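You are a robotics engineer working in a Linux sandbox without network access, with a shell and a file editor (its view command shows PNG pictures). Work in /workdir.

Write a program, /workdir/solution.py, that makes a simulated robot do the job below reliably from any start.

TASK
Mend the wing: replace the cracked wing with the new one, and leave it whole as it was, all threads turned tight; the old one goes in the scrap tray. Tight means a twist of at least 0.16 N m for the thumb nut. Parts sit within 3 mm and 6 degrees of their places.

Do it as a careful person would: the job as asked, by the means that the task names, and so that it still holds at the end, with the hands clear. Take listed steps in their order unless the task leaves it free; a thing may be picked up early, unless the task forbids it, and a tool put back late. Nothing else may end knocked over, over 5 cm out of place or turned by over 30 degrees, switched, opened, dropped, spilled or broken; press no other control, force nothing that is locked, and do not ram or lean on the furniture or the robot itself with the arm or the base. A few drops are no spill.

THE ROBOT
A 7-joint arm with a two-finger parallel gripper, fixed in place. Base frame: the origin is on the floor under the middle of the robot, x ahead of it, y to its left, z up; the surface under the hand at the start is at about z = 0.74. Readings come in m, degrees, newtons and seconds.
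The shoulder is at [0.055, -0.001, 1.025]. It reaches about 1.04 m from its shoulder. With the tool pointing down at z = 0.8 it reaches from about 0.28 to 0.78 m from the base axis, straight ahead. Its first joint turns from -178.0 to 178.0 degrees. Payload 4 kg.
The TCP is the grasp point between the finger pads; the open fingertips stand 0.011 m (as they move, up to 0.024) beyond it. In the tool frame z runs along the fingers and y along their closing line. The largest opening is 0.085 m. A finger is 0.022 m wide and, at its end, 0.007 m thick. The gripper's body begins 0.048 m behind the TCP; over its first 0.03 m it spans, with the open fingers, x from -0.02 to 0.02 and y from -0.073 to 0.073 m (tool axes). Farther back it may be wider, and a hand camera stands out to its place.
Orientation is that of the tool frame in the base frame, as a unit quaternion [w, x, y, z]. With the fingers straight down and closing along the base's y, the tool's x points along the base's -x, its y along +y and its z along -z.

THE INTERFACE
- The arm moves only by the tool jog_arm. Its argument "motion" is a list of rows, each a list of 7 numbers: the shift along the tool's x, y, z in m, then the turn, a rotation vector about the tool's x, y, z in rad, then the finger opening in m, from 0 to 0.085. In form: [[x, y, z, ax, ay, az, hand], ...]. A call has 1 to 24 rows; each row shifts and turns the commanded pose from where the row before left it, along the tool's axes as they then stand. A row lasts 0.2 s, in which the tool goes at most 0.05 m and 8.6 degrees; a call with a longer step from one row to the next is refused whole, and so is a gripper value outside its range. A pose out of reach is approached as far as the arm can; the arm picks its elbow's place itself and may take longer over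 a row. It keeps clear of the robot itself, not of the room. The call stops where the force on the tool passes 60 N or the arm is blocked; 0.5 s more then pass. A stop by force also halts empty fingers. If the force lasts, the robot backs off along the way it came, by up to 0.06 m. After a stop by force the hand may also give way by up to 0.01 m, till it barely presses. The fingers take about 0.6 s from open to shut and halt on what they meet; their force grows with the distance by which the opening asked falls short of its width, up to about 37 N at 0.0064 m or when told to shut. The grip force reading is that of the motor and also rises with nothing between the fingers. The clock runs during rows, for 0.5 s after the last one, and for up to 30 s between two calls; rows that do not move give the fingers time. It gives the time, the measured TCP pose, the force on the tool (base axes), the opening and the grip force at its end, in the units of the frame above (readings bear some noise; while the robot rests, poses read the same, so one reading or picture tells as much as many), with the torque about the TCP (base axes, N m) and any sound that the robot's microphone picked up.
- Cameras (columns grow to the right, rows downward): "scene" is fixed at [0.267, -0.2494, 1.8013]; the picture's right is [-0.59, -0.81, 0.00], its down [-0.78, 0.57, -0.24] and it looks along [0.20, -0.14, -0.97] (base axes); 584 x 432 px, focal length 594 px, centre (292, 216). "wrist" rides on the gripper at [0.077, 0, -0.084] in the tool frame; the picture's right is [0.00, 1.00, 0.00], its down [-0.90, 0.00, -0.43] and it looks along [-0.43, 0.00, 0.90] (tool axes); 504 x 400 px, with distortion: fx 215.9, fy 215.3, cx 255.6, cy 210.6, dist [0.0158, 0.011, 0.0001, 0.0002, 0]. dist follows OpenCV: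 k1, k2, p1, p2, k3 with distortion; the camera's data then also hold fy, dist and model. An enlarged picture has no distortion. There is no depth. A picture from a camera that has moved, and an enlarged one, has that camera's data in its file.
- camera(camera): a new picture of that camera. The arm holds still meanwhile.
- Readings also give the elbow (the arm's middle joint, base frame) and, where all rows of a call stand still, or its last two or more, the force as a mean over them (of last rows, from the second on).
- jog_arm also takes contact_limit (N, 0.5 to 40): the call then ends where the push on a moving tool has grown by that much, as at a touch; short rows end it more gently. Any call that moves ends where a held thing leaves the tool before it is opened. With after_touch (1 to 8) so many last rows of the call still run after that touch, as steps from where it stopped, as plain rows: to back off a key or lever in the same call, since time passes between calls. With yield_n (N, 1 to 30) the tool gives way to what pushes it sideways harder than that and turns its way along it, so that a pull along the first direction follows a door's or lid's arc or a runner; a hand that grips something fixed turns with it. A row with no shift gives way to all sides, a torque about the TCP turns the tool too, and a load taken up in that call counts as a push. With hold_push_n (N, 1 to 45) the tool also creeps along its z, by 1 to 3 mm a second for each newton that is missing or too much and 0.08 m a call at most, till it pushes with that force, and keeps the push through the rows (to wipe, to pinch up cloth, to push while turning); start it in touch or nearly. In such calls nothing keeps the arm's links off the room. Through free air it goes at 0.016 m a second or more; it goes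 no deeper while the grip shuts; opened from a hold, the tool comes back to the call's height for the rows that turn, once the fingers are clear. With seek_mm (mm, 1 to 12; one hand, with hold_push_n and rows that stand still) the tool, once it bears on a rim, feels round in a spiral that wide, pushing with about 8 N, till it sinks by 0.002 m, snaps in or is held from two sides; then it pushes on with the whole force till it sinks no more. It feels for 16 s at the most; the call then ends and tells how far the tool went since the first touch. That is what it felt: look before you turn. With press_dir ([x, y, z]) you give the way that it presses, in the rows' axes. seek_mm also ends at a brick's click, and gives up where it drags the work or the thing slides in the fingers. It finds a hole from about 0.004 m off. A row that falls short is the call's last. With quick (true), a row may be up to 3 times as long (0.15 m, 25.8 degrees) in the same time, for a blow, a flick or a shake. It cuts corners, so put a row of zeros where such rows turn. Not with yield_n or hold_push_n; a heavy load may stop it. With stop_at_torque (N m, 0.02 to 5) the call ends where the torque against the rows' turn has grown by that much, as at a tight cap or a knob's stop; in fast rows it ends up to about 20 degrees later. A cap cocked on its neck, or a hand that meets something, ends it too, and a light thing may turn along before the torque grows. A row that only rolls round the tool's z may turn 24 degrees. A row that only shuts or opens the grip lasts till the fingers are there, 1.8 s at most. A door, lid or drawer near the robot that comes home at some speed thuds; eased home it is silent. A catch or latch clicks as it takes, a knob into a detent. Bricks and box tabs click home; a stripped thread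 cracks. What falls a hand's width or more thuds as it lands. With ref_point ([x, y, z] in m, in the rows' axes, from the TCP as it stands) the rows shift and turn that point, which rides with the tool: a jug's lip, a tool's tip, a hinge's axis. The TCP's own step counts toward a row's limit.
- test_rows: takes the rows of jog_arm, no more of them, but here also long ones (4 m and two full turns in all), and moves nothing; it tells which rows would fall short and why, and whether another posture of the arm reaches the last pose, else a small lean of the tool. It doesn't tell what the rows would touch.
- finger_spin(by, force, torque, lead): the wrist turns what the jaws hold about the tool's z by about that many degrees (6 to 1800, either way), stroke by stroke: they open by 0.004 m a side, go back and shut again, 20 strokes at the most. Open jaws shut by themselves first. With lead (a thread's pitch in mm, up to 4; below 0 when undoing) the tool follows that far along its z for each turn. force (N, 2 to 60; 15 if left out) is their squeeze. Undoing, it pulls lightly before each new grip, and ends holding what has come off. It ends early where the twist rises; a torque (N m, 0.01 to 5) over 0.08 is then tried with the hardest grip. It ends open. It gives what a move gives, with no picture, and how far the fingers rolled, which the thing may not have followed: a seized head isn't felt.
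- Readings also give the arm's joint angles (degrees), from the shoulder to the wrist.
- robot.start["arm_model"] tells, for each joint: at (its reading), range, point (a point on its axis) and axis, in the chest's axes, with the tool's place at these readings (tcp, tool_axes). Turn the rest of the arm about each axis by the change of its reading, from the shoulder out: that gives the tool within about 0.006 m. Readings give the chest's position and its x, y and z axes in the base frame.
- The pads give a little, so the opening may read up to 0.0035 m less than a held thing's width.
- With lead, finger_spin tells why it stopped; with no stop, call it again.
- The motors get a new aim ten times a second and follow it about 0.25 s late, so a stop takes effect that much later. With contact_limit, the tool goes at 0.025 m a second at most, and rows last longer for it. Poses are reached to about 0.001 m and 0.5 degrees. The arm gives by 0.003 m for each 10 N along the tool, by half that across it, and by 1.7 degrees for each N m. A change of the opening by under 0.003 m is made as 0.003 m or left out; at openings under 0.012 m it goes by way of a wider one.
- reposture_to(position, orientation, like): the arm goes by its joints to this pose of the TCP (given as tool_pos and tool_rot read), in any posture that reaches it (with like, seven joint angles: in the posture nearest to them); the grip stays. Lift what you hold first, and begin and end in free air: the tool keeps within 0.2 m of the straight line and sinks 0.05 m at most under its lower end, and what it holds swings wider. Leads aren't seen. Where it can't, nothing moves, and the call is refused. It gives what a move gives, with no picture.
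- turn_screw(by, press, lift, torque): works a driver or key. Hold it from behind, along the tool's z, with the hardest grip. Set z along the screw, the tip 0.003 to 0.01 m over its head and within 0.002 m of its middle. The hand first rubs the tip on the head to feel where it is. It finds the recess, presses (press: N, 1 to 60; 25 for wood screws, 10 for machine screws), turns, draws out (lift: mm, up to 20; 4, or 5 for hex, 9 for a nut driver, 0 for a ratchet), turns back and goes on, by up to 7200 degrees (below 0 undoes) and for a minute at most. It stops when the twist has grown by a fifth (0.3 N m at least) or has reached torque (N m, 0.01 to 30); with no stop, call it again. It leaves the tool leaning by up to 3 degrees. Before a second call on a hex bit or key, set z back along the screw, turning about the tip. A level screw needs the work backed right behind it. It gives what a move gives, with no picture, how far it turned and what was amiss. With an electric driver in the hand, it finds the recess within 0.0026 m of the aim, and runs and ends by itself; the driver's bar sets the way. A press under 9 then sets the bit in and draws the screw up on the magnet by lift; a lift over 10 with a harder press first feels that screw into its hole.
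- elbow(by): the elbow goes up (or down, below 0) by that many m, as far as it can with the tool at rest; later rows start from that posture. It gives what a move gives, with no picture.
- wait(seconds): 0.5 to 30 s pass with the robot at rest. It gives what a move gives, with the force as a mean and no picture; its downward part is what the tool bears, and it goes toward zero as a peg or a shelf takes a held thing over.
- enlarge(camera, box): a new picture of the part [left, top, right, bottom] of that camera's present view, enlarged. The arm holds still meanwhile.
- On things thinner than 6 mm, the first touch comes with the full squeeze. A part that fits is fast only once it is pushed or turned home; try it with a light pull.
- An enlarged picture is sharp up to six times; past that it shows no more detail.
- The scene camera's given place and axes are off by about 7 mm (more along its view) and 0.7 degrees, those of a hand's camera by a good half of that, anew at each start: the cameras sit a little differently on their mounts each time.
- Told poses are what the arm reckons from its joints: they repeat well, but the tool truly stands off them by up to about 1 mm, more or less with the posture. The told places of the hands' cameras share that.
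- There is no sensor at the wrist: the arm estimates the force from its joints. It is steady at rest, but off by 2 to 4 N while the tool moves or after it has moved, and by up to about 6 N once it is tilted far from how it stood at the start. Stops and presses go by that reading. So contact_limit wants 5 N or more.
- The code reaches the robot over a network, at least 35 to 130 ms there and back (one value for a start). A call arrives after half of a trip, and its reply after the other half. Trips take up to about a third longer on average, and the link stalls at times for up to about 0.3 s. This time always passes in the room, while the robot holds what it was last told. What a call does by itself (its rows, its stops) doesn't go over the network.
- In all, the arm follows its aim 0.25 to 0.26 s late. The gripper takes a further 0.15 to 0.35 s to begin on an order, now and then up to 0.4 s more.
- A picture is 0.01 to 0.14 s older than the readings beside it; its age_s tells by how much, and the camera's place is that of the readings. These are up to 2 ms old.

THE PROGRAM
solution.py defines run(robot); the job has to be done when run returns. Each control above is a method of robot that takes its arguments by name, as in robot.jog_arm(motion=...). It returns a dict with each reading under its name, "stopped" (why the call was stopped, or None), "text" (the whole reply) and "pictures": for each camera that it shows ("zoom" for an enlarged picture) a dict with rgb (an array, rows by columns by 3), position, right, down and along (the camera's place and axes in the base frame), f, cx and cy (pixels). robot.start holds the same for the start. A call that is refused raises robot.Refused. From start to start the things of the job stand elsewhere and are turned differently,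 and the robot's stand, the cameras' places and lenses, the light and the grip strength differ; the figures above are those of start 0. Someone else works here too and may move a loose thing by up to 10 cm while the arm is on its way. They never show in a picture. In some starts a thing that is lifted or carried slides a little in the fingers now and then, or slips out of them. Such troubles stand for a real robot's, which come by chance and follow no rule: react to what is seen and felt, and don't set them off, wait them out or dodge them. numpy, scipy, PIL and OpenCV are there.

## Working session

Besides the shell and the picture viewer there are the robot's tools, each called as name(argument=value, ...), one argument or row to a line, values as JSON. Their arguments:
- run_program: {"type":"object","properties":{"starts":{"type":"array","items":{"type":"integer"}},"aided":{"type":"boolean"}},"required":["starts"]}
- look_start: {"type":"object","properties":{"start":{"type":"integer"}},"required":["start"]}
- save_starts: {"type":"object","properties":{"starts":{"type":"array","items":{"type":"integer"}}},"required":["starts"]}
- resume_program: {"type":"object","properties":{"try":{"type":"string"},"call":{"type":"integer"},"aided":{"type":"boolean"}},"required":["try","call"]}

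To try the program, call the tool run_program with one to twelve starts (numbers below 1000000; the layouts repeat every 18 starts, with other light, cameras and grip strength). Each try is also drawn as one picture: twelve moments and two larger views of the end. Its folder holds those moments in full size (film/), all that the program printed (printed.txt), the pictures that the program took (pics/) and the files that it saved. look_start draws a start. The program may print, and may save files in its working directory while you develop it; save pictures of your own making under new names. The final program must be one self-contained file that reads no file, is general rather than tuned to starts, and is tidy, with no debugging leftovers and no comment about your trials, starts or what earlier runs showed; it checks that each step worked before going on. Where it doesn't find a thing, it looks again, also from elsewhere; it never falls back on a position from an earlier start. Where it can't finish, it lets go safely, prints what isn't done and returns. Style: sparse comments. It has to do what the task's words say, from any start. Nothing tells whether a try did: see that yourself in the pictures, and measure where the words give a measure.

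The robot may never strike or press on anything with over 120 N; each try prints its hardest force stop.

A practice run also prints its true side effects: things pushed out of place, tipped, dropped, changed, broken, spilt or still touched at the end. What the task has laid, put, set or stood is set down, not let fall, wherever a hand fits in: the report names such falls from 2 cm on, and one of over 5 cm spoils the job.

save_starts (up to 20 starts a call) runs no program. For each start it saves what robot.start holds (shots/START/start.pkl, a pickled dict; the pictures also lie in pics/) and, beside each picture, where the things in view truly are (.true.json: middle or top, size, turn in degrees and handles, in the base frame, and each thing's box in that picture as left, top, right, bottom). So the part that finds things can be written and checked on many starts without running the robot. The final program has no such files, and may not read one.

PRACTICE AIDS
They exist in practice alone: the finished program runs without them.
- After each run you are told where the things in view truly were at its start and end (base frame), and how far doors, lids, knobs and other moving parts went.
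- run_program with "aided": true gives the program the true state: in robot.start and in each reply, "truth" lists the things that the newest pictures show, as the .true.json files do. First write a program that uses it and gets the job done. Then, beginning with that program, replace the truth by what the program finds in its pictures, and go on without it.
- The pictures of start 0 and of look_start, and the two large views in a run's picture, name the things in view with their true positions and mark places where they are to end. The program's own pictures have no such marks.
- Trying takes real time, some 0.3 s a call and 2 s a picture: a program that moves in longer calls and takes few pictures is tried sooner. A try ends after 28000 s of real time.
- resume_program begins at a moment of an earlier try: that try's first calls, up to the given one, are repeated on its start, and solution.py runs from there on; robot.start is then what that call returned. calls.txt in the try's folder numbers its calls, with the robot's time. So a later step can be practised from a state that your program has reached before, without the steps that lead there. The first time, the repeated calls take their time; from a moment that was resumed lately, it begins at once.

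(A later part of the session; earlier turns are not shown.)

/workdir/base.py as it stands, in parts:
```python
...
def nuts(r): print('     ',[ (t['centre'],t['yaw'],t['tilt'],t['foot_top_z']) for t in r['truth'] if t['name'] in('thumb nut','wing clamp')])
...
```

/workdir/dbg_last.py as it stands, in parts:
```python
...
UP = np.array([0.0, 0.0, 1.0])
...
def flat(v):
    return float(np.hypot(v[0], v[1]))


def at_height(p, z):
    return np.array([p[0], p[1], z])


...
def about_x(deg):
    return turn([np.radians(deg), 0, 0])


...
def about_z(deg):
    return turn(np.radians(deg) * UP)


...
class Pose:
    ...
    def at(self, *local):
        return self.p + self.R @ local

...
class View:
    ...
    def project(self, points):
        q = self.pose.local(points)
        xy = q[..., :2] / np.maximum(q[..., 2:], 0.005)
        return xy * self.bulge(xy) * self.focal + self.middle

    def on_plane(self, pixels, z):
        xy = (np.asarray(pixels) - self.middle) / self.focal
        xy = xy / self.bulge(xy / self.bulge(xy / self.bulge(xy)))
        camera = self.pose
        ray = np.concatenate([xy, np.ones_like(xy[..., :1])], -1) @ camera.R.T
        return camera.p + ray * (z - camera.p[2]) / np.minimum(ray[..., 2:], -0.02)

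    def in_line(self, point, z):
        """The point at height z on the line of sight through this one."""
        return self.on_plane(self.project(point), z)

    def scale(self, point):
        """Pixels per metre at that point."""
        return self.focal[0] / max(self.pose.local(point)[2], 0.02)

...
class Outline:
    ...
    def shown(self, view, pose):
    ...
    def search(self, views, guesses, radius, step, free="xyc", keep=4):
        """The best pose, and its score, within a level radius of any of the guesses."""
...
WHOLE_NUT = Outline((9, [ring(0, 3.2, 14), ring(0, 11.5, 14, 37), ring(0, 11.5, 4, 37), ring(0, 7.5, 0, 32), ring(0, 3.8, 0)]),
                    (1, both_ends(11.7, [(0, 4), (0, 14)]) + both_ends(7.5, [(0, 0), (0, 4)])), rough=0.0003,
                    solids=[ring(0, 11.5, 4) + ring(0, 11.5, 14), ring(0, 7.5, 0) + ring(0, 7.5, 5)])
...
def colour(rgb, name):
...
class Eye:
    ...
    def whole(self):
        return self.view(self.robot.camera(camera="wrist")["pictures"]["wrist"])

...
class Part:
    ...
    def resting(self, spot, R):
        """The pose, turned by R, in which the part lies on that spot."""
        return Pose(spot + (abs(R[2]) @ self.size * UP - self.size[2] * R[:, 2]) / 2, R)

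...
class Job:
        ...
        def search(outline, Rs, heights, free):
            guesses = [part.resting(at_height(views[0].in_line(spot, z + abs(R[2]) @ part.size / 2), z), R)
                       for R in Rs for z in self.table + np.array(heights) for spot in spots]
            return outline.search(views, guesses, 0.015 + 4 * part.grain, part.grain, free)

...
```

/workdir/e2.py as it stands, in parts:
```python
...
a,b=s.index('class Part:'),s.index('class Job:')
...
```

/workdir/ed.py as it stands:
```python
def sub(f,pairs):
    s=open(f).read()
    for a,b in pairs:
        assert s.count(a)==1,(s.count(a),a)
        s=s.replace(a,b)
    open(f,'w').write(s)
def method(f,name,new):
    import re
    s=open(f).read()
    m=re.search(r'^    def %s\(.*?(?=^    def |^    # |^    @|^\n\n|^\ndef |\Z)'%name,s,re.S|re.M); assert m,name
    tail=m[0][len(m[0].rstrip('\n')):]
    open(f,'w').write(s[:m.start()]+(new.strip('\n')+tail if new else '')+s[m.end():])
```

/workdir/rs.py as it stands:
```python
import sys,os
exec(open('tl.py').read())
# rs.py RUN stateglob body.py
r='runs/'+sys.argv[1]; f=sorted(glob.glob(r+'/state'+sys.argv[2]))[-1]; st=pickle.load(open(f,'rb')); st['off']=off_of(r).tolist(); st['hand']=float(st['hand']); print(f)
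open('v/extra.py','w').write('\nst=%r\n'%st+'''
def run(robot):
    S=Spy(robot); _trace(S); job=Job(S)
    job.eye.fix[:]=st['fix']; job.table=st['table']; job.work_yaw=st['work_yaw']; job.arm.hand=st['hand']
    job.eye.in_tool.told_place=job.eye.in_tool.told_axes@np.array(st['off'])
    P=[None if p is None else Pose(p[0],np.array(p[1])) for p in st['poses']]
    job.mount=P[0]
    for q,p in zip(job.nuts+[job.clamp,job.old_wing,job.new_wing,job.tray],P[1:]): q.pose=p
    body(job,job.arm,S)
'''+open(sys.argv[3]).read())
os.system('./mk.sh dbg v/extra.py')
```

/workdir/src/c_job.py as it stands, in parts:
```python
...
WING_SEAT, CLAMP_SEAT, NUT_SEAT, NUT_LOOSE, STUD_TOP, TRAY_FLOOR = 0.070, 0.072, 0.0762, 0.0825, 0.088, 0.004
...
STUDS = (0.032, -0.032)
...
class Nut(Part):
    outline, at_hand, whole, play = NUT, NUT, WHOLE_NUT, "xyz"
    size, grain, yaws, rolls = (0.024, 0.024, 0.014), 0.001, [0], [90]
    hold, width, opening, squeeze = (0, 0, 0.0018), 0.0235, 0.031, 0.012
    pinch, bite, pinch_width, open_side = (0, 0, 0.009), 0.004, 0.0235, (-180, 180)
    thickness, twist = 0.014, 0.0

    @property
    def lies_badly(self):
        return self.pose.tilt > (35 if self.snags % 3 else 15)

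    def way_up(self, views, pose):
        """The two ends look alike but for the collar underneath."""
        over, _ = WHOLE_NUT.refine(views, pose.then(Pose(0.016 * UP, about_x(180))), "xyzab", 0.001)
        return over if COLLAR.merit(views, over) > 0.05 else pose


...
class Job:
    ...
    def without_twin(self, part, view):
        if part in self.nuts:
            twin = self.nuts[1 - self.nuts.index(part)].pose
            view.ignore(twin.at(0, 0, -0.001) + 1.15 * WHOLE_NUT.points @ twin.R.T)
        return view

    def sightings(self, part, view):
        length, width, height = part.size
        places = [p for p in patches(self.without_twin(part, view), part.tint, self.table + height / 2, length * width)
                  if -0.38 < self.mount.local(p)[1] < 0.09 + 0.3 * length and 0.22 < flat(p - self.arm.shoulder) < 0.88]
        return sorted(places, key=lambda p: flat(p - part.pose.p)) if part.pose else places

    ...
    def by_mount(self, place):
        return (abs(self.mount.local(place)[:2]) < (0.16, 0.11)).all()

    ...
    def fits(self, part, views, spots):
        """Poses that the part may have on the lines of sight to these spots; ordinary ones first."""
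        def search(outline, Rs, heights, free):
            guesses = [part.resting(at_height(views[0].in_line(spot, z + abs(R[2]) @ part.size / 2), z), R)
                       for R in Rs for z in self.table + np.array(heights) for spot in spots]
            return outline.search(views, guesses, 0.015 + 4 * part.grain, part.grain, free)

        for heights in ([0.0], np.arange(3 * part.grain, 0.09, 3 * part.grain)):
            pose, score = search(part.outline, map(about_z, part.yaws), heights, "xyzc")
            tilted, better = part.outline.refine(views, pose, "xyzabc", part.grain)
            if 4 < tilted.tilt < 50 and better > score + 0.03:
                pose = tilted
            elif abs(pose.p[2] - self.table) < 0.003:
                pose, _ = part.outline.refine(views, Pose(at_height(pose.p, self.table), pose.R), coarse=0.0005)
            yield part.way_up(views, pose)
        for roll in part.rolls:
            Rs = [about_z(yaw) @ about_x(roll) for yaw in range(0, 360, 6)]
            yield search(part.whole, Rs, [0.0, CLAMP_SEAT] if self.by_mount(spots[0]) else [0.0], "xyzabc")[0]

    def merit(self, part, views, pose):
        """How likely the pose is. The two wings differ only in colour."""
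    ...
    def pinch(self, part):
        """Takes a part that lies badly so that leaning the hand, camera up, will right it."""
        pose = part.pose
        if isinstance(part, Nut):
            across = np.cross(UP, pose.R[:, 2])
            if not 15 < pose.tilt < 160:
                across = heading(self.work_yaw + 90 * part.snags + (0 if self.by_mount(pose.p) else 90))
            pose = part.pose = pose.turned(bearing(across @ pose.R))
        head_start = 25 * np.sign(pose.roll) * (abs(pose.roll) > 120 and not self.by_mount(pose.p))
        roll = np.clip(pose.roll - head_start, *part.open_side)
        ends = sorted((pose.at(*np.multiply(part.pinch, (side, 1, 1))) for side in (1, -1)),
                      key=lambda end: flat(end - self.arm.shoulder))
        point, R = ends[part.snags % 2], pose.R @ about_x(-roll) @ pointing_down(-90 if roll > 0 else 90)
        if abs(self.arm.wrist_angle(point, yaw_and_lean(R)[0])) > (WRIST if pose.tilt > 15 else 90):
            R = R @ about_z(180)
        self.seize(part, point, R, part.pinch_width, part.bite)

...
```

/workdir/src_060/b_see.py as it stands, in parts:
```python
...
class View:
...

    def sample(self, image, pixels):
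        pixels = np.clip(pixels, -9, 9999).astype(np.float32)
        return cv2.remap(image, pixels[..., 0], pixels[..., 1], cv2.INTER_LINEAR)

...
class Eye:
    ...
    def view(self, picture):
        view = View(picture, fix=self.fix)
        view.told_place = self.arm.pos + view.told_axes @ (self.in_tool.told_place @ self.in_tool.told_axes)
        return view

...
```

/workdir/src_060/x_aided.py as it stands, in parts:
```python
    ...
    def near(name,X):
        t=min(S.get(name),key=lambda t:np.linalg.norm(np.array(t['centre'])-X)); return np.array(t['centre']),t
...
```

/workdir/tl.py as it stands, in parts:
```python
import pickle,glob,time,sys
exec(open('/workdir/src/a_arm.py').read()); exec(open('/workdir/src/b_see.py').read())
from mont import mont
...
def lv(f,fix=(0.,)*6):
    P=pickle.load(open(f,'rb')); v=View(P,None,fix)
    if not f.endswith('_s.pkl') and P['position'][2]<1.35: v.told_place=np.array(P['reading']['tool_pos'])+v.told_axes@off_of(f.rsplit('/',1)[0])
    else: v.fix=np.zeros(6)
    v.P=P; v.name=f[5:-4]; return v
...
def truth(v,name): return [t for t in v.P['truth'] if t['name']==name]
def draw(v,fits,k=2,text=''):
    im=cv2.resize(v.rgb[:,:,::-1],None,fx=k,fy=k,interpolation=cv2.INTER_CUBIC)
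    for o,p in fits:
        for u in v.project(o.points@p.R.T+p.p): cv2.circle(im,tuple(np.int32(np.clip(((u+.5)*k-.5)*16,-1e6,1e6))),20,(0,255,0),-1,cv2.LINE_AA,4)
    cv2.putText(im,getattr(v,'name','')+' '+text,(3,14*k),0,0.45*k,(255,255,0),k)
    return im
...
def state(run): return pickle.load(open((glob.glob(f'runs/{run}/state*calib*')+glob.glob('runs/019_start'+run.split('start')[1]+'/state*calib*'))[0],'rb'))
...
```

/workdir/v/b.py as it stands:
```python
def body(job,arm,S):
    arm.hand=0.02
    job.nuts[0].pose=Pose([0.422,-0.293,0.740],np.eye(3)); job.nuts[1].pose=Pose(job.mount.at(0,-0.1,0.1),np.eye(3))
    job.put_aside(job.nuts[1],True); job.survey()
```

```bash
cd /workdir && cat t5.py; df -h . | tail -1; python3 - <<'E'
import glob,re,collections
c=collections.Counter()
for f in sorted(glob.glob('runs/*/log.txt')):
    cur=None
    L=open(f).read().split('\n')
    for i,l in enumerate(L):
        m=re.match(r'>  locate \((.*)\)',l)
        if m: cur=m[1]
        if l.startswith('<  locate') or l.startswith('!  locate'): cur=None
        if cur and 'PIC' in l and 'locate_w' in l: c[f.split('/')[1][:3],cur.split()[-1]]+=1
print(sorted(c.items()))
E
```

```text
# offline: replay every locate of run 019 through the new fits
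exec(open('tl.py').read()); exec(open('src/c_job.py').read())
import re,collections
from multiprocessing import Pool
def mkjob(run):
    st=state(run); J=Job.__new__(Job); J.table=st['table']; J.mount=Pose(st['poses'][0][0],np.array(st['poses'][0][1])); J.work_yaw=st['work_yaw']
    J.nuts=[]; return J,np.array(st['fix'])
def one(r):
    run=r[5:]; J,fix=mkjob(run); out=[]; pics=[]; name=None
    for l in open(r+'/log.txt'):
        if l.startswith('>  locate'): name=l.split('(')[1].split(')')[0]; pics=[]
        if 'PIC' in l and l.strip().endswith('locate_z'): pics.append(l.split()[-1])
        if l.startswith('<  locate'):
            p=np.array(eval(re.search(r'P\((\[.*?\])',l)[1])); vs=[lv(r+'/'+f+'.pkl',fix) for f in pics[-2:]]
            part={'nut':Nut,'clamp':Clamp,'wing':Wing,'tray':Tray}[name.split()[-1]](name,'orange' if 'new' in name else 'x')
            for i,(pose,m) in enumerate(J.fits(part,vs,p+part.size[2]/2*UP)):
                if m>0.15: break
            ex=None
            if 'nut' in name:
                over,_=WHOLE_NUT.refine(vs,pose.then(Pose(0.016*UP,about_x(180))),'xyzab',0.001); ex=COLLAR.merit(vs,over)
            if 'wing' in name:
                v=vs[0]; ex=v.sample(colour(v.rgb,'orange').astype(np.float32),v.project(np.array([[pose.at(x,y,.002) for x in(-.09,0,.09) for y in(-.025,.015)]]))).mean()
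            out.append((name.replace('first ','').replace('second ',''),run,i,m,np.linalg.norm(pose.p-p)*1000,pose.tilt,J.is_it(part,pose,vs[0]),ex or 0))
    return out
if __name__=='__main__':
    D=collections.defaultdict(list)
    for o in Pool(6).map(one,sorted(glob.glob('runs/'+sys.argv[1]))):
        for x in o: D[x[0]].append(x[2:])
    for k,v in D.items(): v=np.array(v,float); print(k,len(v),'min',v.min(0).round(2),'max',v.max(0).round(2))
/dev/vda        252G  7.5G   74G  10% /
[(('016', 'tray'), 12), (('016', 'wing'), 12), (('017', 'clamp'), 5), (('017', 'nut'), 11), (('017', 'tray'), 13), (('017', 'wing'), 19), (('019', 'clamp'), 13), (('019', 'nut'), 26), (('019', 'tray'), 37), (('019', 'wing'), 39), (('020', 'nut'), 1), (('021', 'nut'), 1), (('022', 'clamp'), 1), (('023', 'tray'), 6), (('023', 'wing'), 5), (('024', 'wing'), 12), (('025', 'wing'), 14), (('026', 'clamp'), 13), (('027', 'nut'), 4), (('035', 'nut'), 9), (('036', 'clamp'), 4), (('037', 'wing'), 1), (('038', 'tray'), 2), (('038', 'wing'), 2), (('039', 'clamp'), 1), (('040', 'wing'), 5), (('041', 'tray'), 2), (('041', 'wing'), 2), (('042', 'clamp'), 12), (('043', 'nut'), 7), (('044', 'clamp'), 14), (('046', 'clamp'), 2), (('047', 'nut'), 5), (('048', 'clamp'), 11), (('049', 'clamp'), 25), (('050', 'clamp'), 36), (('051', 'clamp'), 14), (('051', 'nut'), 25), (('051', 'tray'), 37), (('051', 'wing'), 43), (('052', 'wing'), 18), (('053', 'nut'), 17), (('054', 'nut'), 7), (('055', 'nut'), 2), (('056', 'nut'), 15), (('057', 'clamp'), 14), (('057', 'nut'), 27), (('057', 'tray'), 36), (('057', 'wing'), 37), (('062', 'nut'), 2), (('063', 'nut'), 19), (('065', 'nut'), 2)]
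```

```bash
cd /workdir && cat > t13.py <<'E'
# offline: every close look at a nut, with the edges limited to yellow (pad in m; 0 = off)
exec(open('tl.py').read()); exec(open('src/c_job.py').read())
import re
from multiprocessing import Pool
cv2.setNumThreads(1)
def mkjob(run):
    st=state(run); J=Job.__new__(Job); J.table=st['table']; J.mount=Pose(st['poses'][0][0],np.array(st['poses'][0][1])); J.work_yaw=st['work_yaw']
    J.nuts=[Nut('a','yellow'),Nut('b','yellow')]; J.new_wing=None; return J,np.array(st['fix'])
def cases():
    A=[]
    for f in sorted(glob.glob('runs/*/log.txt')):
        run=f.split('/')[1]; cur=None; pics=[]
        if run<'019': continue
        for l in open(f):
            m=re.match(r'>  locate \((.*)\)',l)
            if m: cur=m[1]
            if l[1:].startswith('  locate') and l[0] in '<!': cur=None
            if cur and 'nut' in cur and 'PIC' in l and 'locate_' in l:
                n=l.split()[-1]
                pics=[n] if n.endswith('w') else pics+[n]
                if len(pics)==3: A.append((run,pics))
    return A
def setup(a):
    run,pics=a; J,fix=mkjob(run); w,*vs=[lv('runs/%s/%s.pkl'%(run,p),fix) for p in pics]
    place=vs[0].on_plane(np.array([252,200]),J.table+0.007)
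    T={tuple(t['centre']):t for v in [w]+vs for t in truth(v,'thumb nut') if 'centre' in t}
    T=sorted(T.values(),key=lambda t:np.linalg.norm(vs[0].project(np.array(t['centre']))-(252,200)))
    far=Pose([0.4,0.6,0.74],np.eye(3)); J.nuts[1].pose=far; J.nuts[0].pose=Pose(place,np.eye(3))
    seated=lambda t: min(np.linalg.norm(J.mount.at(x,0,NUT_SEAT+.007)-t['centre']) for x in STUDS)<.003
    mine=[t for t in T if not seated(t) and all((abs(v.project(np.array(t['centre']))-(252,200))<(215,165)).all() for v in vs)][:1]
    for t in T:
        if t not in mine and t['tilt']<10: J.nuts[1].pose=Pose(np.array(t['centre'])-.007*UP,np.eye(3))
    s=J.sightings(J.nuts[0],w)
    if mine and s and flat(s[0]-w.in_line(np.array(mine[0]['centre']),J.table+.007))<.02: place=s[0]+(.004,-.003,0)
    return J,vs,[place],(mine or [None])[0]
def one(a):
    try: J,vs,spots,t=setup(a)
    except Exception as e: return '%s ERR %r'%(a,e)
    if ODD and t and t['tilt']<3 and not J.by_mount(np.array(t['centre'])) and hash(a[1][0][:4].encode().hex())%1==0 and int(a[1][0][1:4])%5: return None
    part=J.nuts[0]; out=[]
    for v in vs:
        if PAD:
            k=2*round(PAD*v.scale(spots[0]))+1
            v.heeded&=cv2.dilate(colour(v.rgb,'yellow').astype(np.uint8),np.ones((k,k)))
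        J.without_twin(part,v)
    best=(-9,None)
    for i,p in enumerate(J.fits(part,vs,spots)):
        m=J.merit(part,vs,p)
        if m>best[0]: best=(m,p,i)
        if m>0.15: break
    m,p,i=best
    return '%s %s %s | fit%d m%.2f t%.0f %s'%(a[0],a[1][0][:4],('t%d z%.3f'%(t['tilt'],t['centre'][2]-J.table)) if t else 'absent',i,m,p.tilt,'e%.1f'%(1000*np.linalg.norm(p.at(0,0,.007)-t['centre'])) if t else '')
if __name__=='__main__':
    PAD=float(sys.argv[1]); ODD=True
    with Pool(2) as P:
        for r in P.imap(one,cases()):
            if r: print(r,flush=True)
E
export OMP_NUM_THREADS=1 OPENBLAS_NUM_THREADS=1; time python3 t13.py 0 > /tmp/n0.txt; time python3 t13.py 0.002 > /tmp/n2.txt; paste /tmp/n0.txt <(cut -d'|' -f2 /tmp/n2.txt)
```

```text
019_start18 p065 t0 z0.007 | fit0 m0.25 t0 e0.5	 fit0 m0.25 t0 e0.5
019_start19 p085 t0 z0.007 | fit0 m0.29 t0 e0.5	 fit0 m0.19 t0 e0.5
019_start20 p065 t0 z0.007 | fit0 m0.34 t0 e0.3	 fit0 m0.23 t0 e0.3
019_start22 p065 t0 z0.007 | fit0 m0.31 t0 e0.6	 fit0 m0.21 t0 e0.6
019_start24 p065 t0 z0.007 | fit0 m0.32 t0 e1.0	 fit0 m0.22 t0 e1.0
019_start27 p070 t0 z0.007 | fit0 m0.33 t0 e0.8	 fit0 m0.23 t0 e0.8
019_start31 p065 t0 z0.007 | fit0 m0.31 t0 e1.7	 fit0 m0.21 t0 e1.7
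('019_start31', ['p092_locate_w', 'p093_locate_z', 'p094_locate_z']) ERR AttributeError("'Job' object has no attribute 'arm'")	('019_start31', ['p092_locate_w', 'p093_locate_z', 'p094_locate_z']) ERR AttributeError("'Job' object has no attribute 'arm'")
('019_start31', ['p096_locate_w', 'p097_locate_z', 'p098_locate_z']) ERR AttributeError("'Job' object has no attribute 'arm'")	('019_start31', ['p096_locate_w', 'p097_locate_z', 'p098_locate_z']) ERR AttributeError("'Job' object has no attribute 'arm'")
020_start18 p003 absent | fit0 m-0.00 t120 	 fit2 m-0.30 t90 
('021_start18', ['p003_locate_w', 'p004_locate_z', 'p005_locate_z']) ERR AttributeError("'Job' object has no attribute 'arm'")	('021_start18', ['p003_locate_w', 'p004_locate_z', 'p005_locate_z']) ERR AttributeError("'Job' object has no attribute 'arm'")
027_start18 p002 t180 z0.079 | fit1 m0.04 t139 e85.0	 fit0 m0.00 t30 e95.7
('027_start18', ['p007_locate_w', 'p008_locate_z', 'p009_locate_z']) ERR AttributeError("'Job' object has no attribute 'arm'")	('027_start18', ['p007_locate_w', 'p008_locate_z', 'p009_locate_z']) ERR AttributeError("'Job' object has no attribute 'arm'")
('027_start18', ['p011_locate_w', 'p012_locate_z', 'p013_locate_z']) ERR AttributeError("'Job' object has no attribute 'arm'")	('027_start18', ['p011_locate_w', 'p012_locate_z', 'p013_locate_z']) ERR AttributeError("'Job' object has no attribute 'arm'")
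('027_start18', ['p015_locate_w', 'p016_locate_z', 'p017_locate_z']) ERR AttributeError("'Job' object has no attribute 'arm'")	('027_start18', ['p015_locate_w', 'p016_locate_z', 'p017_locate_z']) ERR AttributeError("'Job' object has no attribute 'arm'")
('035_start18', ['p005_locate_w', 'p006_locate_z', 'p007_locate_z']) ERR AttributeError("'Job' object has no attribute 'arm'")	('035_start18', ['p005_locate_w', 'p006_locate_z', 'p007_locate_z']) ERR AttributeError("'Job' object has no attribute 'arm'")
('035_start18', ['p009_locate_w', 'p010_locate_z', 'p011_locate_z']) ERR AttributeError("'Job' object has no attribute 'arm'")	('035_start18', ['p009_locate_w', 'p010_locate_z', 'p011_locate_z']) ERR AttributeError("'Job' object has no attribute 'arm'")
035_start18 p016 t180 z0.007 | fit0 m0.20 t177 e0.9	 fit0 m0.20 t177 e0.9
('035_start18', ['p020_locate_w', 'p021_locate_z', 'p022_locate_z']) ERR AttributeError("'Job' object has no attribute 'arm'")	('035_start18', ['p020_locate_w', 'p021_locate_z', 'p022_locate_z']) ERR AttributeError("'Job' object has no attribute 'arm'")
('035_start18', ['p024_locate_w', 'p025_locate_z', 'p026_locate_z']) ERR AttributeError("'Job' object has no attribute 'arm'")	('035_start18', ['p024_locate_w', 'p025_locate_z', 'p026_locate_z']) ERR AttributeError("'Job' object has no attribute 'arm'")
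('035_start18', ['p031_locate_w', 'p032_locate_z', 'p033_locate_z']) ERR AttributeError("'Job' object has no attribute 'arm'")	('035_start18', ['p031_locate_w', 'p032_locate_z', 'p033_locate_z']) ERR AttributeError("'Job' object has no attribute 'arm'")
('035_start18', ['p035_locate_w', 'p036_locate_z', 'p037_locate_z']) ERR AttributeError("'Job' object has no attribute 'arm'")	('035_start18', ['p035_locate_w', 'p036_locate_z', 'p037_locate_z']) ERR AttributeError("'Job' object has no attribute 'arm'")
('043_start22', ['p005_locate_w', 'p006_locate_z', 'p007_locate_z']) ERR AttributeError("'Job' object has no attribute 'arm'")	('043_start22', ['p005_locate_w', 'p006_locate_z', 'p007_locate_z']) ERR AttributeError("'Job' object has no attribute 'arm'")
043_start22 p009 t0 z0.007 | fit0 m0.48 t0 e0.3	 fit0 m0.35 t0 e0.4
043_start22 p015 t0 z0.007 | fit0 m0.32 t0 e0.7	 fit0 m0.22 t0 e0.7
043_start22 p019 t0 z0.079 | fit1 m0.35 t0 e0.4	 fit1 m0.12 t0 e0.7
043_start22 p025 t0 z0.007 | fit0 m0.32 t0 e0.5	 fit0 m0.21 t0 e0.5
043_start22 p029 absent | fit0 m-0.06 t123 	 fit2 m-0.31 t90 
047_start22 p005 t0 z0.079 | fit1 m0.37 t0 e0.6	 fit1 m0.14 t0 e0.8
047_start22 p010 t0 z0.079 | fit1 m0.36 t0 e0.4	 fit1 m0.18 t0 e0.4
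047_start22 p020 absent | fit2 m-0.10 t96 	 fit2 m-0.31 t90 
051_start112 p065 t0 z0.007 | fit0 m0.33 t0 e0.7	 fit0 m0.22 t0 e0.8
051_start113 p085 t0 z0.007 | fit0 m0.30 t0 e0.7	 fit0 m0.20 t0 e0.7
051_start114 p065 t0 z0.006 | fit0 m0.35 t0 e1.0	 fit0 m0.23 t0 e1.0
('051_start117', ['p094_locate_w', 'p095_locate_z', 'p096_locate_z']) ERR AttributeError("'Job' object has no attribute 'arm'")	('051_start117', ['p094_locate_w', 'p095_locate_z', 'p096_locate_z']) ERR AttributeError("'Job' object has no attribute 'arm'")
051_start121 p065 t0 z0.006 | fit0 m0.30 t0 e1.6	 fit0 m0.29 t0 e1.6
051_start123 p080 t0 z0.006 | fit0 m0.29 t0 e0.8	 fit0 m0.18 t0 e0.8
('053_start22', ['p005_locate_w', 'p006_locate_z', 'p007_locate_z']) ERR AttributeError("'Job' object has no attribute 'arm'")	('053_start22', ['p005_locate_w', 'p006_locate_z', 'p007_locate_z']) ERR AttributeError("'Job' object has no attribute 'arm'")
053_start22 p010 t0 z0.007 | fit0 m0.33 t0 e0.4	 fit0 m0.25 t0 e0.4
('053_start22', ['p020_locate_w', 'p021_locate_z', 'p022_locate_z']) ERR AttributeError("'Job' object has no attribute 'arm'")	('053_start22', ['p020_locate_w', 'p021_locate_z', 'p022_locate_z']) ERR AttributeError("'Job' object has no attribute 'arm'")
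('053_start22', ['p024_locate_w', 'p025_locate_z', 'p026_locate_z']) ERR AttributeError("'Job' object has no attribute 'arm'")	('053_start22', ['p024_locate_w', 'p025_locate_z', 'p026_locate_z']) ERR AttributeError("'Job' object has no attribute 'arm'")
('053_start22', ['p029_locate_w', 'p030_locate_z', 'p031_locate_z']) ERR AttributeError("'Job' object has no attribute 'arm'")	('053_start22', ['p029_locate_w', 'p030_locate_z', 'p031_locate_z']) ERR AttributeError("'Job' object has no attribute 'arm'")
('053_start22', ['p034_locate_w', 'p035_locate_z', 'p036_locate_z']) ERR AttributeError("'Job' object has no attribute 'arm'")	('053_start22', ['p034_locate_w', 'p035_locate_z', 'p036_locate_z']) ERR AttributeError("'Job' object has no attribute 'arm'")
('053_start22', ['p039_locate_w', 'p040_locate_z', 'p041_locate_z']) ERR AttributeError("'Job' object has no attribute 'arm'")	('053_start22', ['p039_locate_w', 'p040_locate_z', 'p041_locate_z']) ERR AttributeError("'Job' object has no attribute 'arm'")
('053_start22', ['p044_locate_w', 'p045_locate_z', 'p046_locate_z']) ERR AttributeError("'Job' object has no attribute 'arm'")	('053_start22', ['p044_locate_w', 'p045_locate_z', 'p046_locate_z']) ERR AttributeError("'Job' object has no attribute 'arm'")
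('053_start22', ['p049_locate_w', 'p050_locate_z', 'p051_locate_z']) ERR AttributeError("'Job' object has no attribute 'arm'")	('053_start22', ['p049_locate_w', 'p050_locate_z', 'p051_locate_z']) ERR AttributeError("'Job' object has no attribute 'arm'")
('053_start22', ['p053_locate_w', 'p054_locate_z', 'p055_locate_z']) ERR AttributeError("'Job' object has no attribute 'arm'")	('053_start22', ['p053_locate_w', 'p054_locate_z', 'p055_locate_z']) ERR AttributeError("'Job' object has no attribute 'arm'")
('053_start22', ['p058_locate_w', 'p059_locate_z', 'p060_locate_z']) ERR AttributeError("'Job' object has no attribute 'arm'")	('053_start22', ['p058_locate_w', 'p059_locate_z', 'p060_locate_z']) ERR AttributeError("'Job' object has no attribute 'arm'")
('053_start22', ['p062_locate_w', 'p063_locate_z', 'p064_locate_z']) ERR AttributeError("'Job' object has no attribute 'arm'")	('053_start22', ['p062_locate_w', 'p063_locate_z', 'p064_locate_z']) ERR AttributeError("'Job' object has no attribute 'arm'")
('053_start22', ['p067_locate_w', 'p068_locate_z', 'p069_locate_z']) ERR AttributeError("'Job' object has no attribute 'arm'")	('053_start22', ['p067_locate_w', 'p068_locate_z', 'p069_locate_z']) ERR AttributeError("'Job' object has no attribute 'arm'")
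('053_start22', ['p071_locate_w', 'p072_locate_z', 'p073_locate_z']) ERR AttributeError("'Job' object has no attribute 'arm'")	('053_start22', ['p071_locate_w', 'p072_locate_z', 'p073_locate_z']) ERR AttributeError("'Job' object has no attribute 'arm'")
('053_start22', ['p076_locate_w', 'p077_locate_z', 'p078_locate_z']) ERR AttributeError("'Job' object has no attribute 'arm'")	('053_start22', ['p076_locate_w', 'p077_locate_z', 'p078_locate_z']) ERR AttributeError("'Job' object has no attribute 'arm'")
('054_start22', ['p001_locate_w', 'p002_locate_z', 'p003_locate_z']) ERR AttributeError("'Job' object has no attribute 'arm'")	('054_start22', ['p001_locate_w', 'p002_locate_z', 'p003_locate_z']) ERR AttributeError("'Job' object has no attribute 'arm'")
('054_start22', ['p005_locate_w', 'p006_locate_z', 'p007_locate_z']) ERR AttributeError("'Job' object has no attribute 'arm'")	('054_start22', ['p005_locate_w', 'p006_locate_z', 'p007_locate_z']) ERR AttributeError("'Job' object has no attribute 'arm'")
('054_start22', ['p013_locate_w', 'p014_locate_z', 'p015_locate_z']) ERR AttributeError("'Job' object has no attribute 'arm'")	('054_start22', ['p013_locate_w', 'p014_locate_z', 'p015_locate_z']) ERR AttributeError("'Job' object has no attribute 'arm'")
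('054_start22', ['p027_locate_w', 'p028_locate_z', 'p029_locate_z']) ERR AttributeError("'Job' object has no attribute 'arm'")	('054_start22', ['p027_locate_w', 'p028_locate_z', 'p029_locate_z']) ERR AttributeError("'Job' object has no attribute 'arm'")
('055_start22', ['p001_locate_w', 'p002_locate_z', 'p003_locate_z']) ERR AttributeError("'Job' object has no attribute 'arm'")	('055_start22', ['p001_locate_w', 'p002_locate_z', 'p003_locate_z']) ERR AttributeError("'Job' object has no attribute 'arm'")
('055_start22', ['p006_locate_w', 'p007_locate_z', 'p008_locate_z']) ERR AttributeError("'Job' object has no attribute 'arm'")	('055_start22', ['p006_locate_w', 'p007_locate_z', 'p008_locate_z']) ERR AttributeError("'Job' object has no attribute 'arm'")
('056_start22', ['p001_locate_w', 'p002_locate_z', 'p003_locate_z']) ERR AttributeError("'Job' object has no attribute 'arm'")	('056_start22', ['p001_locate_w', 'p002_locate_z', 'p003_locate_z']) ERR AttributeError("'Job' object has no attribute 'arm'")
('056_start22', ['p005_locate_w', 'p006_locate_z', 'p007_locate_z']) ERR AttributeError("'Job' object has no attribute 'arm'")	('056_start22', ['p005_locate_w', 'p006_locate_z', 'p007_locate_z']) ERR AttributeError("'Job' object has no attribute 'arm'")
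('056_start22', ['p012_locate_w', 'p013_locate_z', 'p014_locate_z']) ERR AttributeError("'Job' object has no attribute 'arm'")	('056_start22', ['p012_locate_w', 'p013_locate_z', 'p014_locate_z']) ERR AttributeError("'Job' object has no attribute 'arm'")
('056_start22', ['p016_locate_w', 'p017_locate_z', 'p018_locate_z']) ERR AttributeError("'Job' object has no attribute 'arm'")	('056_start22', ['p016_locate_w', 'p017_locate_z', 'p018_locate_z']) ERR AttributeError("'Job' object has no attribute 'arm'")
('056_start22', ['p023_locate_w', 'p024_locate_z', 'p025_locate_z']) ERR AttributeError("'Job' object has no attribute 'arm'")	('056_start22', ['p023_locate_w', 'p024_locate_z', 'p025_locate_z']) ERR AttributeError("'Job' object has no attribute 'arm'")
('056_start22', ['p028_locate_w', 'p029_locate_z', 'p030_locate_z']) ERR AttributeError("'Job' object has no attribute 'arm'")	('056_start22', ['p028_locate_w', 'p029_locate_z', 'p030_locate_z']) ERR AttributeError("'Job' object has no attribute 'arm'")
('056_start22', ['p034_locate_w', 'p035_locate_z', 'p036_locate_z']) ERR AttributeError("'Job' object has no attribute 'arm'")	('056_start22', ['p034_locate_w', 'p035_locate_z', 'p036_locate_z']) ERR AttributeError("'Job' object has no attribute 'arm'")
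('056_start22', ['p038_locate_w', 'p039_locate_z', 'p040_locate_z']) ERR AttributeError("'Job' object has no attribute 'arm'")	('056_start22', ['p038_locate_w', 'p039_locate_z', 'p040_locate_z']) ERR AttributeError("'Job' object has no attribute 'arm'")
('056_start22', ['p045_locate_w', 'p046_locate_z', 'p047_locate_z']) ERR AttributeError("'Job' object has no attribute 'arm'")	('056_start22', ['p045_locate_w', 'p046_locate_z', 'p047_locate_z']) ERR AttributeError("'Job' object has no attribute 'arm'")
('056_start22', ['p053_locate_w', 'p054_locate_z', 'p055_locate_z']) ERR AttributeError("'Job' object has no attribute 'arm'")	('056_start22', ['p053_locate_w', 'p054_locate_z', 'p055_locate_z']) ERR AttributeError("'Job' object has no attribute 'arm'")
056_start22 p061 t90 z0.020 | fit0 m0.00 t27 e57.3	 fit2 m-0.22 t89 e56.0
056_start22 p067 t90 z0.020 | fit2 m-0.04 t85 e75.7	 fit2 m0.03 t84 e1.6
('056_start22', ['p072_locate_w', 'p073_locate_z', 'p074_locate_z']) ERR AttributeError("'Job' object has no attribute 'arm'")	('056_start22', ['p072_locate_w', 'p073_locate_z', 'p074_locate_z']) ERR AttributeError("'Job' object has no attribute 'arm'")
057_start124 p065 t0 z0.007 | fit0 m0.36 t0 e1.2	 fit0 m0.28 t0 e1.2
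057_start125 p065 t0 z0.006 | fit0 m0.31 t0 e1.0	 fit0 m0.21 t0 e1.1
057_start128 p065 t0 z0.007 | fit0 m0.31 t0 e0.7	 fit0 m0.25 t0 e0.6
057_start130 p070 t0 z0.007 | fit0 m0.34 t0 e0.4	 fit0 m0.22 t0 e0.4
057_start134 p065 t0 z0.007 | fit0 m0.33 t0 e1.0	 fit0 m0.26 t0 e1.0
('057_start134', ['p069_locate_w', 'p070_locate_z', 'p071_locate_z']) ERR AttributeError("'Job' object has no attribute 'arm'")	('057_start134', ['p069_locate_w', 'p070_locate_z', 'p071_locate_z']) ERR AttributeError("'Job' object has no attribute 'arm'")
('057_start134', ['p084_locate_w', 'p085_locate_z', 'p086_locate_z']) ERR AttributeError("'Job' object has no attribute 'arm'")	('057_start134', ['p084_locate_w', 'p085_locate_z', 'p086_locate_z']) ERR AttributeError("'Job' object has no attribute 'arm'")
062_start22 p005 absent | fit0 m0.00 t0 	 fit2 m-0.31 t90 
063_start22 p005 t0 z0.007 | fit0 m0.48 t0 e0.7	 fit0 m0.38 t0 e0.7
063_start22 p015 t0 z0.007 | fit0 m0.33 t0 e0.7	 fit0 m0.23 t0 e0.7
063_start22 p020 t0 z0.007 | fit2 m-0.29 t87 e35.3	 fit2 m-0.29 t109 e30.4
063_start22 p025 t0 z0.007 | fit0 m0.34 t0 e1.0	 fit0 m0.26 t0 e0.9
063_start22 p036 t0 z0.015 | fit0 m0.38 t0 e1.5	 fit0 m0.27 t0 e1.5
063_start22 p040 t0 z0.015 | fit0 m0.38 t0 e0.9	 fit0 m0.26 t0 e1.0
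063_start22 p051 t0 z0.007 | fit0 m0.49 t0 e0.4	 fit0 m0.33 t0 e0.3
063_start22 p072 t0 z0.015 | fit0 m0.36 t0 e1.1	 fit0 m0.26 t0 e1.0
063_start22 p076 t0 z0.015 | fit0 m0.36 t0 e0.6	 fit0 m0.26 t0 e0.6
('063_start22', ['p097_locate_w', 'p098_locate_z', 'p099_locate_z']) ERR AttributeError("'Job' object has no attribute 'arm'")	('063_start22', ['p097_locate_w', 'p098_locate_z', 'p099_locate_z']) ERR AttributeError("'Job' object has no attribute 'arm'")
('063_start22', ['p101_locate_w', 'p102_locate_z', 'p103_locate_z']) ERR AttributeError("'Job' object has no attribute 'arm'")	('063_start22', ['p101_locate_w', 'p102_locate_z', 'p103_locate_z']) ERR AttributeError("'Job' object has no attribute 'arm'")
('065_start146', ['p001_locate_w', 'p002_locate_z', 'p003_locate_z']) ERR AttributeError("'Job' object has no attribute 'arm'")	('065_start146', ['p001_locate_w', 'p002_locate_z', 'p003_locate_z']) ERR AttributeError("'Job' object has no attribute 'arm'")
('065_start146', ['p005_locate_w', 'p006_locate_z', 'p007_locate_z']) ERR AttributeError("'Job' object has no attribute 'arm'")	('065_start146', ['p005_locate_w', 'p006_locate_z', 'p007_locate_z']) ERR AttributeError("'Job' object has no attribute 'arm'")
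real	1m19.794s
user	2m29.310s
sys	0m6.963s

real	1m30.958s
user	2m48.823s
sys	0m9.611s
```

```bash
cd /workdir && python3 - <<'E'
from ed import sub
sub('t13.py',[("J.new_wing=None;","J.new_wing=None; import types; J.arm=types.SimpleNamespace(shoulder=np.array([0.055,0,1.025]));"),
("    if ODD and t and t['tilt']<3 and not J.by_mount(np.array(t['centre'])) and hash(a[1][0][:4].encode().hex())%1==0 and int(a[1][0][1:4])%5: return None\n","    if t and t['tilt']<3: return None\n"),
("return '%s ERR %r'%(a,e)","return '%s ERR %r'%(a[0],e)")])
E
export OMP_NUM_THREADS=1 OPENBLAS_NUM_THREADS=1; time python3 t13.py 0 > /tmp/n0.txt; time python3 t13.py 0.003 > /tmp/n2.txt; paste /tmp/n0.txt <(cut -d'|' -f2 /tmp/n2.txt) | cut -c1-130
```

```text
Still running in the background as job /tmp/bash_jobs.1000/c244089f6d82 (pid 9741).
real	4m52.637s
user	9m0.244s
sys	0m31.057s
```

```bash
cat /tmp/bash_jobs.1000/c244089f6d82/stdout
```

```text
019_start31 p092 absent | fit2 m-0.29 t86 	 fit2 m-0.30 t90 
020_start18 p003 absent | fit0 m-0.00 t120 	 fit2 m-0.30 t90 
027_start18 p002 t180 z0.079 | fit1 m0.04 t139 e85.0	 fit2 m0.02 t81 e87.8
027_start18 p007 absent | fit0 m0.00 t30 	 fit2 m-0.20 t98 
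027_start18 p011 absent | fit2 m-0.08 t91 	 fit2 m-0.21 t99 
027_start18 p015 t180 z0.079 | fit1 m0.18 t175 e1.4	 fit1 m0.18 t175 e1.3
035_start18 p005 t90 z0.012 | fit2 m0.13 t90 e0.3	 fit2 m0.13 t90 e0.3
035_start18 p009 t90 z0.012 | fit2 m0.15 t92 e0.5	 fit2 m0.15 t92 e0.5
035_start18 p016 t180 z0.007 | fit0 m0.20 t177 e0.9	 fit0 m0.20 t177 e0.9
035_start18 p020 t90 z0.012 | fit2 m0.16 t90 e0.6	 fit2 m0.16 t90 e0.6
035_start18 p024 t90 z0.012 | fit2 m0.16 t89 e0.9	 fit2 m0.15 t89 e1.0
035_start18 p031 absent | fit2 m-0.29 t91 	 fit2 m-0.30 t90 
035_start18 p035 t90 z0.012 | fit2 m0.16 t91 e0.5	 fit2 m0.16 t91 e0.4
043_start22 p005 absent | fit0 m0.00 t0 	 fit2 m-0.31 t90 
043_start22 p029 absent | fit0 m-0.06 t123 	 fit2 m-0.31 t90 
047_start22 p020 absent | fit2 m-0.10 t96 	 fit2 m-0.31 t90 
053_start22 p005 absent | fit0 m0.00 t0 	 fit2 m-0.31 t90 
053_start22 p020 t36 z0.082 | fit1 m0.10 t0 e4.5	 fit1 m0.09 t0 e4.5
053_start22 p024 t36 z0.082 | fit1 m0.25 t25 e0.9	 fit1 m0.23 t25 e0.9
053_start22 p029 t38 z0.082 | fit1 m0.22 t22 e2.0	 fit1 m0.24 t33 e0.9
053_start22 p034 t38 z0.082 | fit1 m0.22 t21 e1.8	 fit1 m0.20 t27 e0.9
053_start22 p039 t38 z0.082 | fit1 m0.25 t30 e0.5	 fit1 m0.10 t35 e0.3
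053_start22 p044 t37 z0.082 | fit1 m0.20 t24 e1.2	 fit1 m0.20 t26 e0.9
053_start22 p049 t37 z0.082 | fit1 m0.17 t0 e3.7	 fit1 m0.17 t0 e3.7
053_start22 p053 t37 z0.082 | fit1 m0.23 t27 e0.5	 fit1 m0.21 t31 e0.4
053_start22 p058 t37 z0.082 | fit1 m0.15 t0 e3.8	 fit1 m0.12 t0 e3.7
053_start22 p062 t37 z0.082 | fit1 m0.21 t24 e1.1	 fit1 m0.08 t36 e0.8
053_start22 p067 t37 z0.082 | fit1 m0.15 t0 e3.8	 fit1 m0.15 t0 e3.8
053_start22 p071 t37 z0.082 | fit1 m0.21 t26 e0.8	 fit1 m0.19 t33 e0.4
053_start22 p076 t37 z0.082 | fit1 m0.26 t30 e0.7	 fit1 m0.26 t28 e0.6
054_start22 p001 t36 z0.082 | fit1 m0.09 t0 e4.1	 fit1 m0.11 t0 e4.2
054_start22 p005 t36 z0.082 | fit1 m0.26 t24 e1.0	 fit1 m0.25 t35 e0.6
054_start22 p013 absent | fit2 m-0.06 t96 	 fit2 m-0.31 t90 
054_start22 p027 absent | fit0 m0.00 t15 	 fit2 m-0.31 t90 
055_start22 p001 absent | fit2 m-0.05 t97 	 fit2 m-0.31 t90 
055_start22 p006 t90 z0.012 | fit2 m0.11 t90 e1.4	 fit2 m0.11 t90 e1.4
056_start22 p001 absent | fit2 m-0.05 t97 	 fit2 m-0.31 t90 
056_start22 p005 t90 z0.012 | fit2 m0.12 t89 e0.6	 fit2 m0.12 t89 e0.6
056_start22 p012 t90 z0.012 | fit2 m0.12 t91 e1.3	 fit2 m0.12 t91 e1.3
056_start22 p016 t90 z0.012 | fit2 m0.12 t89 e1.2	 fit2 m0.12 t89 e1.2
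056_start22 p023 t90 z0.012 | fit2 m0.12 t90 e1.6	 fit2 m0.12 t91 e0.2
056_start22 p028 t90 z0.012 | fit2 m0.11 t89 e0.5	 fit2 m0.11 t89 e1.5
056_start22 p034 t90 z0.012 | fit2 m0.12 t90 e1.6	 fit2 m0.12 t90 e1.6
056_start22 p038 t90 z0.012 | fit2 m0.12 t89 e0.5	 fit2 m0.12 t89 e0.5
056_start22 p045 t90 z0.012 | fit2 m0.16 t90 e0.4	 fit2 m0.16 t90 e0.4
056_start22 p061 t90 z0.020 | fit0 m0.00 t27 e57.3	 fit1 m-0.19 t26 e9.9
056_start22 p067 t90 z0.020 | fit2 m-0.04 t85 e75.7	 fit2 m0.04 t84 e1.6
056_start22 p072 t90 z0.020 | fit2 m0.01 t92 e6.9	 fit2 m0.08 t83 e2.0
057_start134 p069 absent | fit2 m-0.31 t93 	 fit2 m-0.30 t90 
062_start22 p005 absent | fit0 m0.00 t0 	 fit2 m-0.31 t90 
063_start22 p097 t14 z0.009 | fit0 m0.36 t14 e0.5	 fit0 m0.36 t14 e0.5
063_start22 p101 t14 z0.009 | fit0 m0.35 t13 e0.6	 fit0 m0.35 t13 e0.6
065_start146 p001 absent | fit0 m0.00 t0 	 fit2 m-0.30 t90 
065_start146 p005 t107 z0.013 | fit0 m0.05 t22 e2.5	 fit2 m0.06 t92 e5.2
```

```bash
cd /workdir && cat > t14.py <<'E'
exec(open('t13.py').read().split("if __name__")[0])
def two(a):
    J,vs,spots,t=setup(a); part=J.nuts[0]; out=[]
    for v in vs:
        k=2*round(0.003*v.scale(spots[0]))+1
        v.heeded&=cv2.dilate(colour(v.rgb,'yellow').astype(np.uint8),np.ones((k,k))); J.without_twin(part,v)
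    ims=[]
    for roll,keep in ((90,4),(110,4),(90,12)):
        Rs=[about_z(y)@about_x(roll) for y in range(0,360,6)]
        G=[part.resting(at_height(vs[0].in_line(s,z+abs(R[2])@part.size/2),z),R) for R in Rs for z in [J.table] for s in spots]
        t0=time.time(); p,s=part.whole.search(vs,G,0.019,0.001,'xyzabc',keep)
        out.append('r%d k%d: s%.2f m%.2f t%.0f e%.1f %.0fs'%(roll,keep,s,J.merit(part,vs,p),p.tilt,1000*np.linalg.norm(p.at(0,0,.007)-t['centre']),time.time()-t0))
        for v in vs:
            o=copy.copy(WHOLE_NUT); o.points=o.points[WHOLE_NUT.shown(v,p)]
            u=(2*v.project(np.array(t['centre']))).astype(int); im=cv2.copyMakeBorder(draw(v,[(o,p)],2),120,120,120,120,0); ims.append(im[u[1]:u[1]+240,u[0]:u[0]+240])
    return '%s %s '%(a[0],a[1][0][:4])+' | '.join(out),np.hstack(ims)
A=[a for a in cases() if (a[0][:3],a[1][0][:4]) in (('065','p005'),('056','p067'),('056','p072'),('056','p061'))]
R=Pool(2).map(two,A); print('\n'.join(r[0] for r in R)); cv2.imwrite('v/a.png',np.vstack([r[1] for r in R]))
E
OMP_NUM_THREADS=1 python3 t14.py
```

```text
056_start22 p061 r90 k4: s0.07 m-0.25 t82 e15.7 6s | r110 k4: s0.09 m-0.22 t125 e12.7 7s | r90 k12: s0.07 m-0.25 t82 e15.7 15s
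056_start22 p067 r90 k4: s0.32 m0.04 t84 e1.6 7s | r110 k4: s0.21 m-0.07 t93 e7.8 8s | r90 k12: s0.32 m0.04 t84 e1.6 15s
056_start22 p072 r90 k4: s0.35 m0.08 t83 e2.0 7s | r110 k4: s0.36 m0.08 t90 e0.7 8s | r90 k12: s0.35 m0.08 t83 e2.0 13s
065_start146 p005 r90 k4: s0.33 m0.06 t92 e5.2 7s | r110 k4: s0.49 m0.19 t106 e0.4 7s | r90 k12: s0.33 m0.06 t92 e5.2 13s
```

View /workdir/v/a.png

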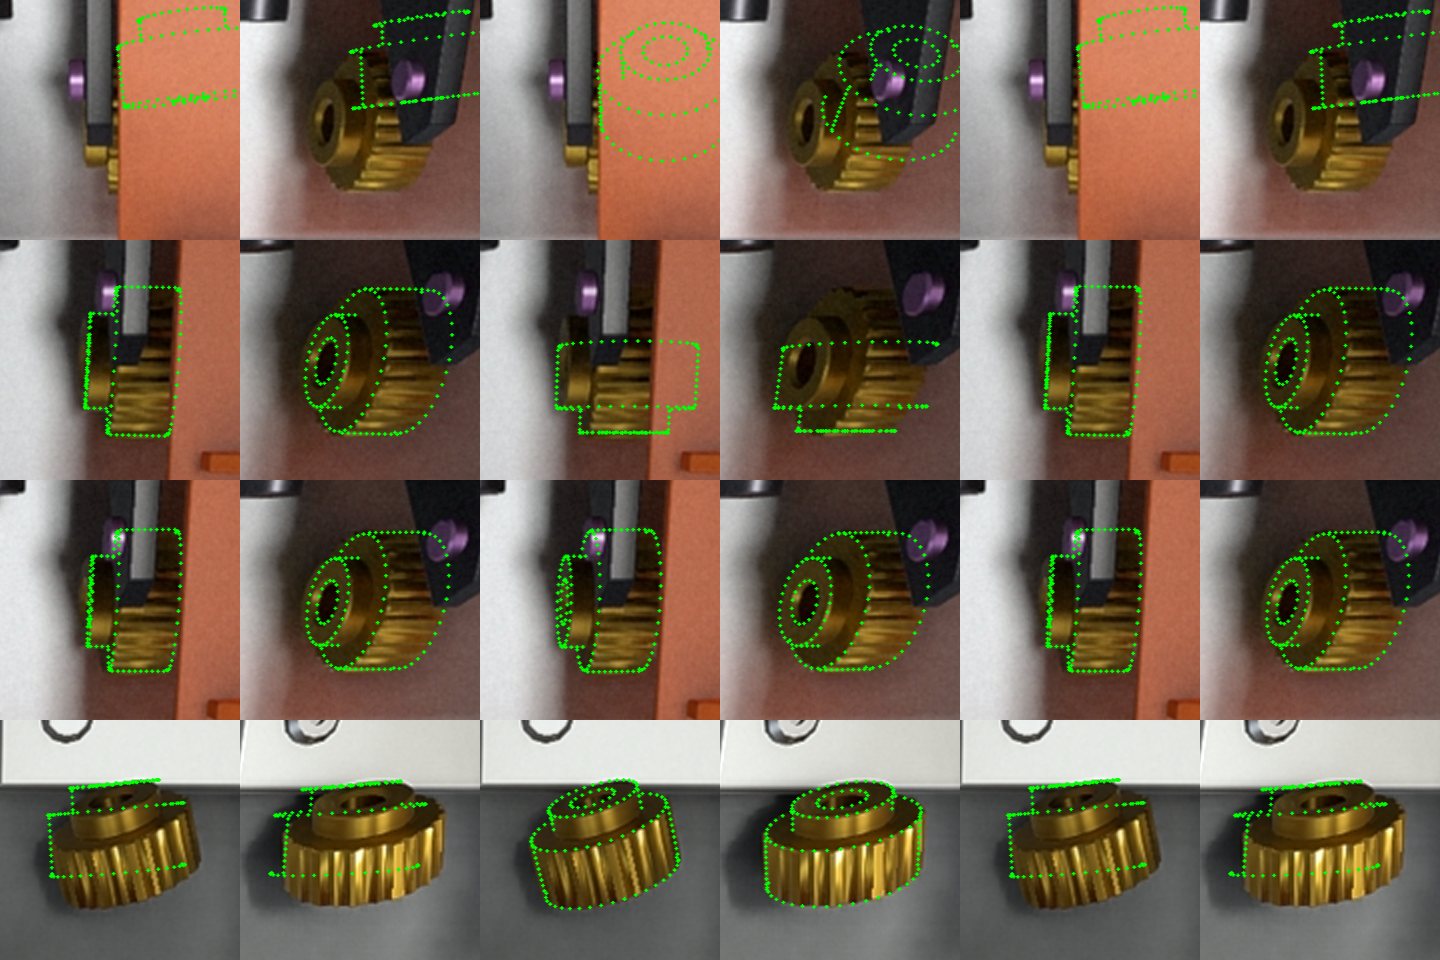

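```bash
cd /workdir && python3 - <<'E'
from ed import sub
sub('src/b_see.py',[("    def sample(self, image, pixels):\n",'''    def near(self, tint, pixels):
        """The same view, heeding only the edges close to that colour."""
        other, size = copy.copy(self), 2 * round(pixels) + 1
        other.heeded, other.fields = self.heeded & ndi.maximum_filter(colour(self.rgb, tint), size), {}
        return other

    def sample(self, image, pixels):
''')])
sub('src/c_job.py',[("0.001, [0], [90]","0.001, [0], [90, 110, 65]"),
("        for roll in part.rolls:\n",'''        if isinstance(part, Nut):
            views = [view.near(part.tint, 0.003 * view.scale(spots[0])) for view in views]
        for roll in part.rolls:
''')])
E
python3 rs.py 064_start146 '*calib*' v/b.py
```

```text
runs/064_start146/state_0023_calibrate.pk
```

resume_program(
  try="060_start146",
  call=211,
  aided=true,
)

```text
start 146: the program ran to its end; ended at 709 s after 96 calls; force stops 0; side effects: none; picture: runs/066_start146/film.png
truly, at the start (base frame, m): new wing middle [0.514, -0.134, 0.759], turned 28.0 degrees; wing clamp middle [0.583, -0.371, 0.82], turned -135.0 degrees; thumb nut middle [0.606, -0.349, 0.823], turned -135.0 degrees; thumb nut middle [0.561, -0.394, 0.823], turned -135.0 degrees; cracked wing middle [0.584, -0.372, 0.829], turned -135.0 degrees; scrap top [0.315, -0.497, 0.744], turned -117.0 degrees; scrap tray middle [0.315, -0.497, 0.758], turned -117.0 degrees
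truly, at the end (base frame, m): new wing middle [0.514, -0.134, 0.759], turned 28.0 degrees; wing clamp middle [0.583, -0.371, 0.82], turned -135.0 degrees; thumb nut middle [0.654, -0.189, 0.747], turned -162.0 degrees; thumb nut middle [0.422, -0.293, 0.747], turned 157.0 degrees; cracked wing middle [0.584, -0.372, 0.829], turned -135.0 degrees; scrap top [0.315, -0.497, 0.744], turned -117.0 degrees
Trying again: the wing is in the way of this grip on the second nut.
```

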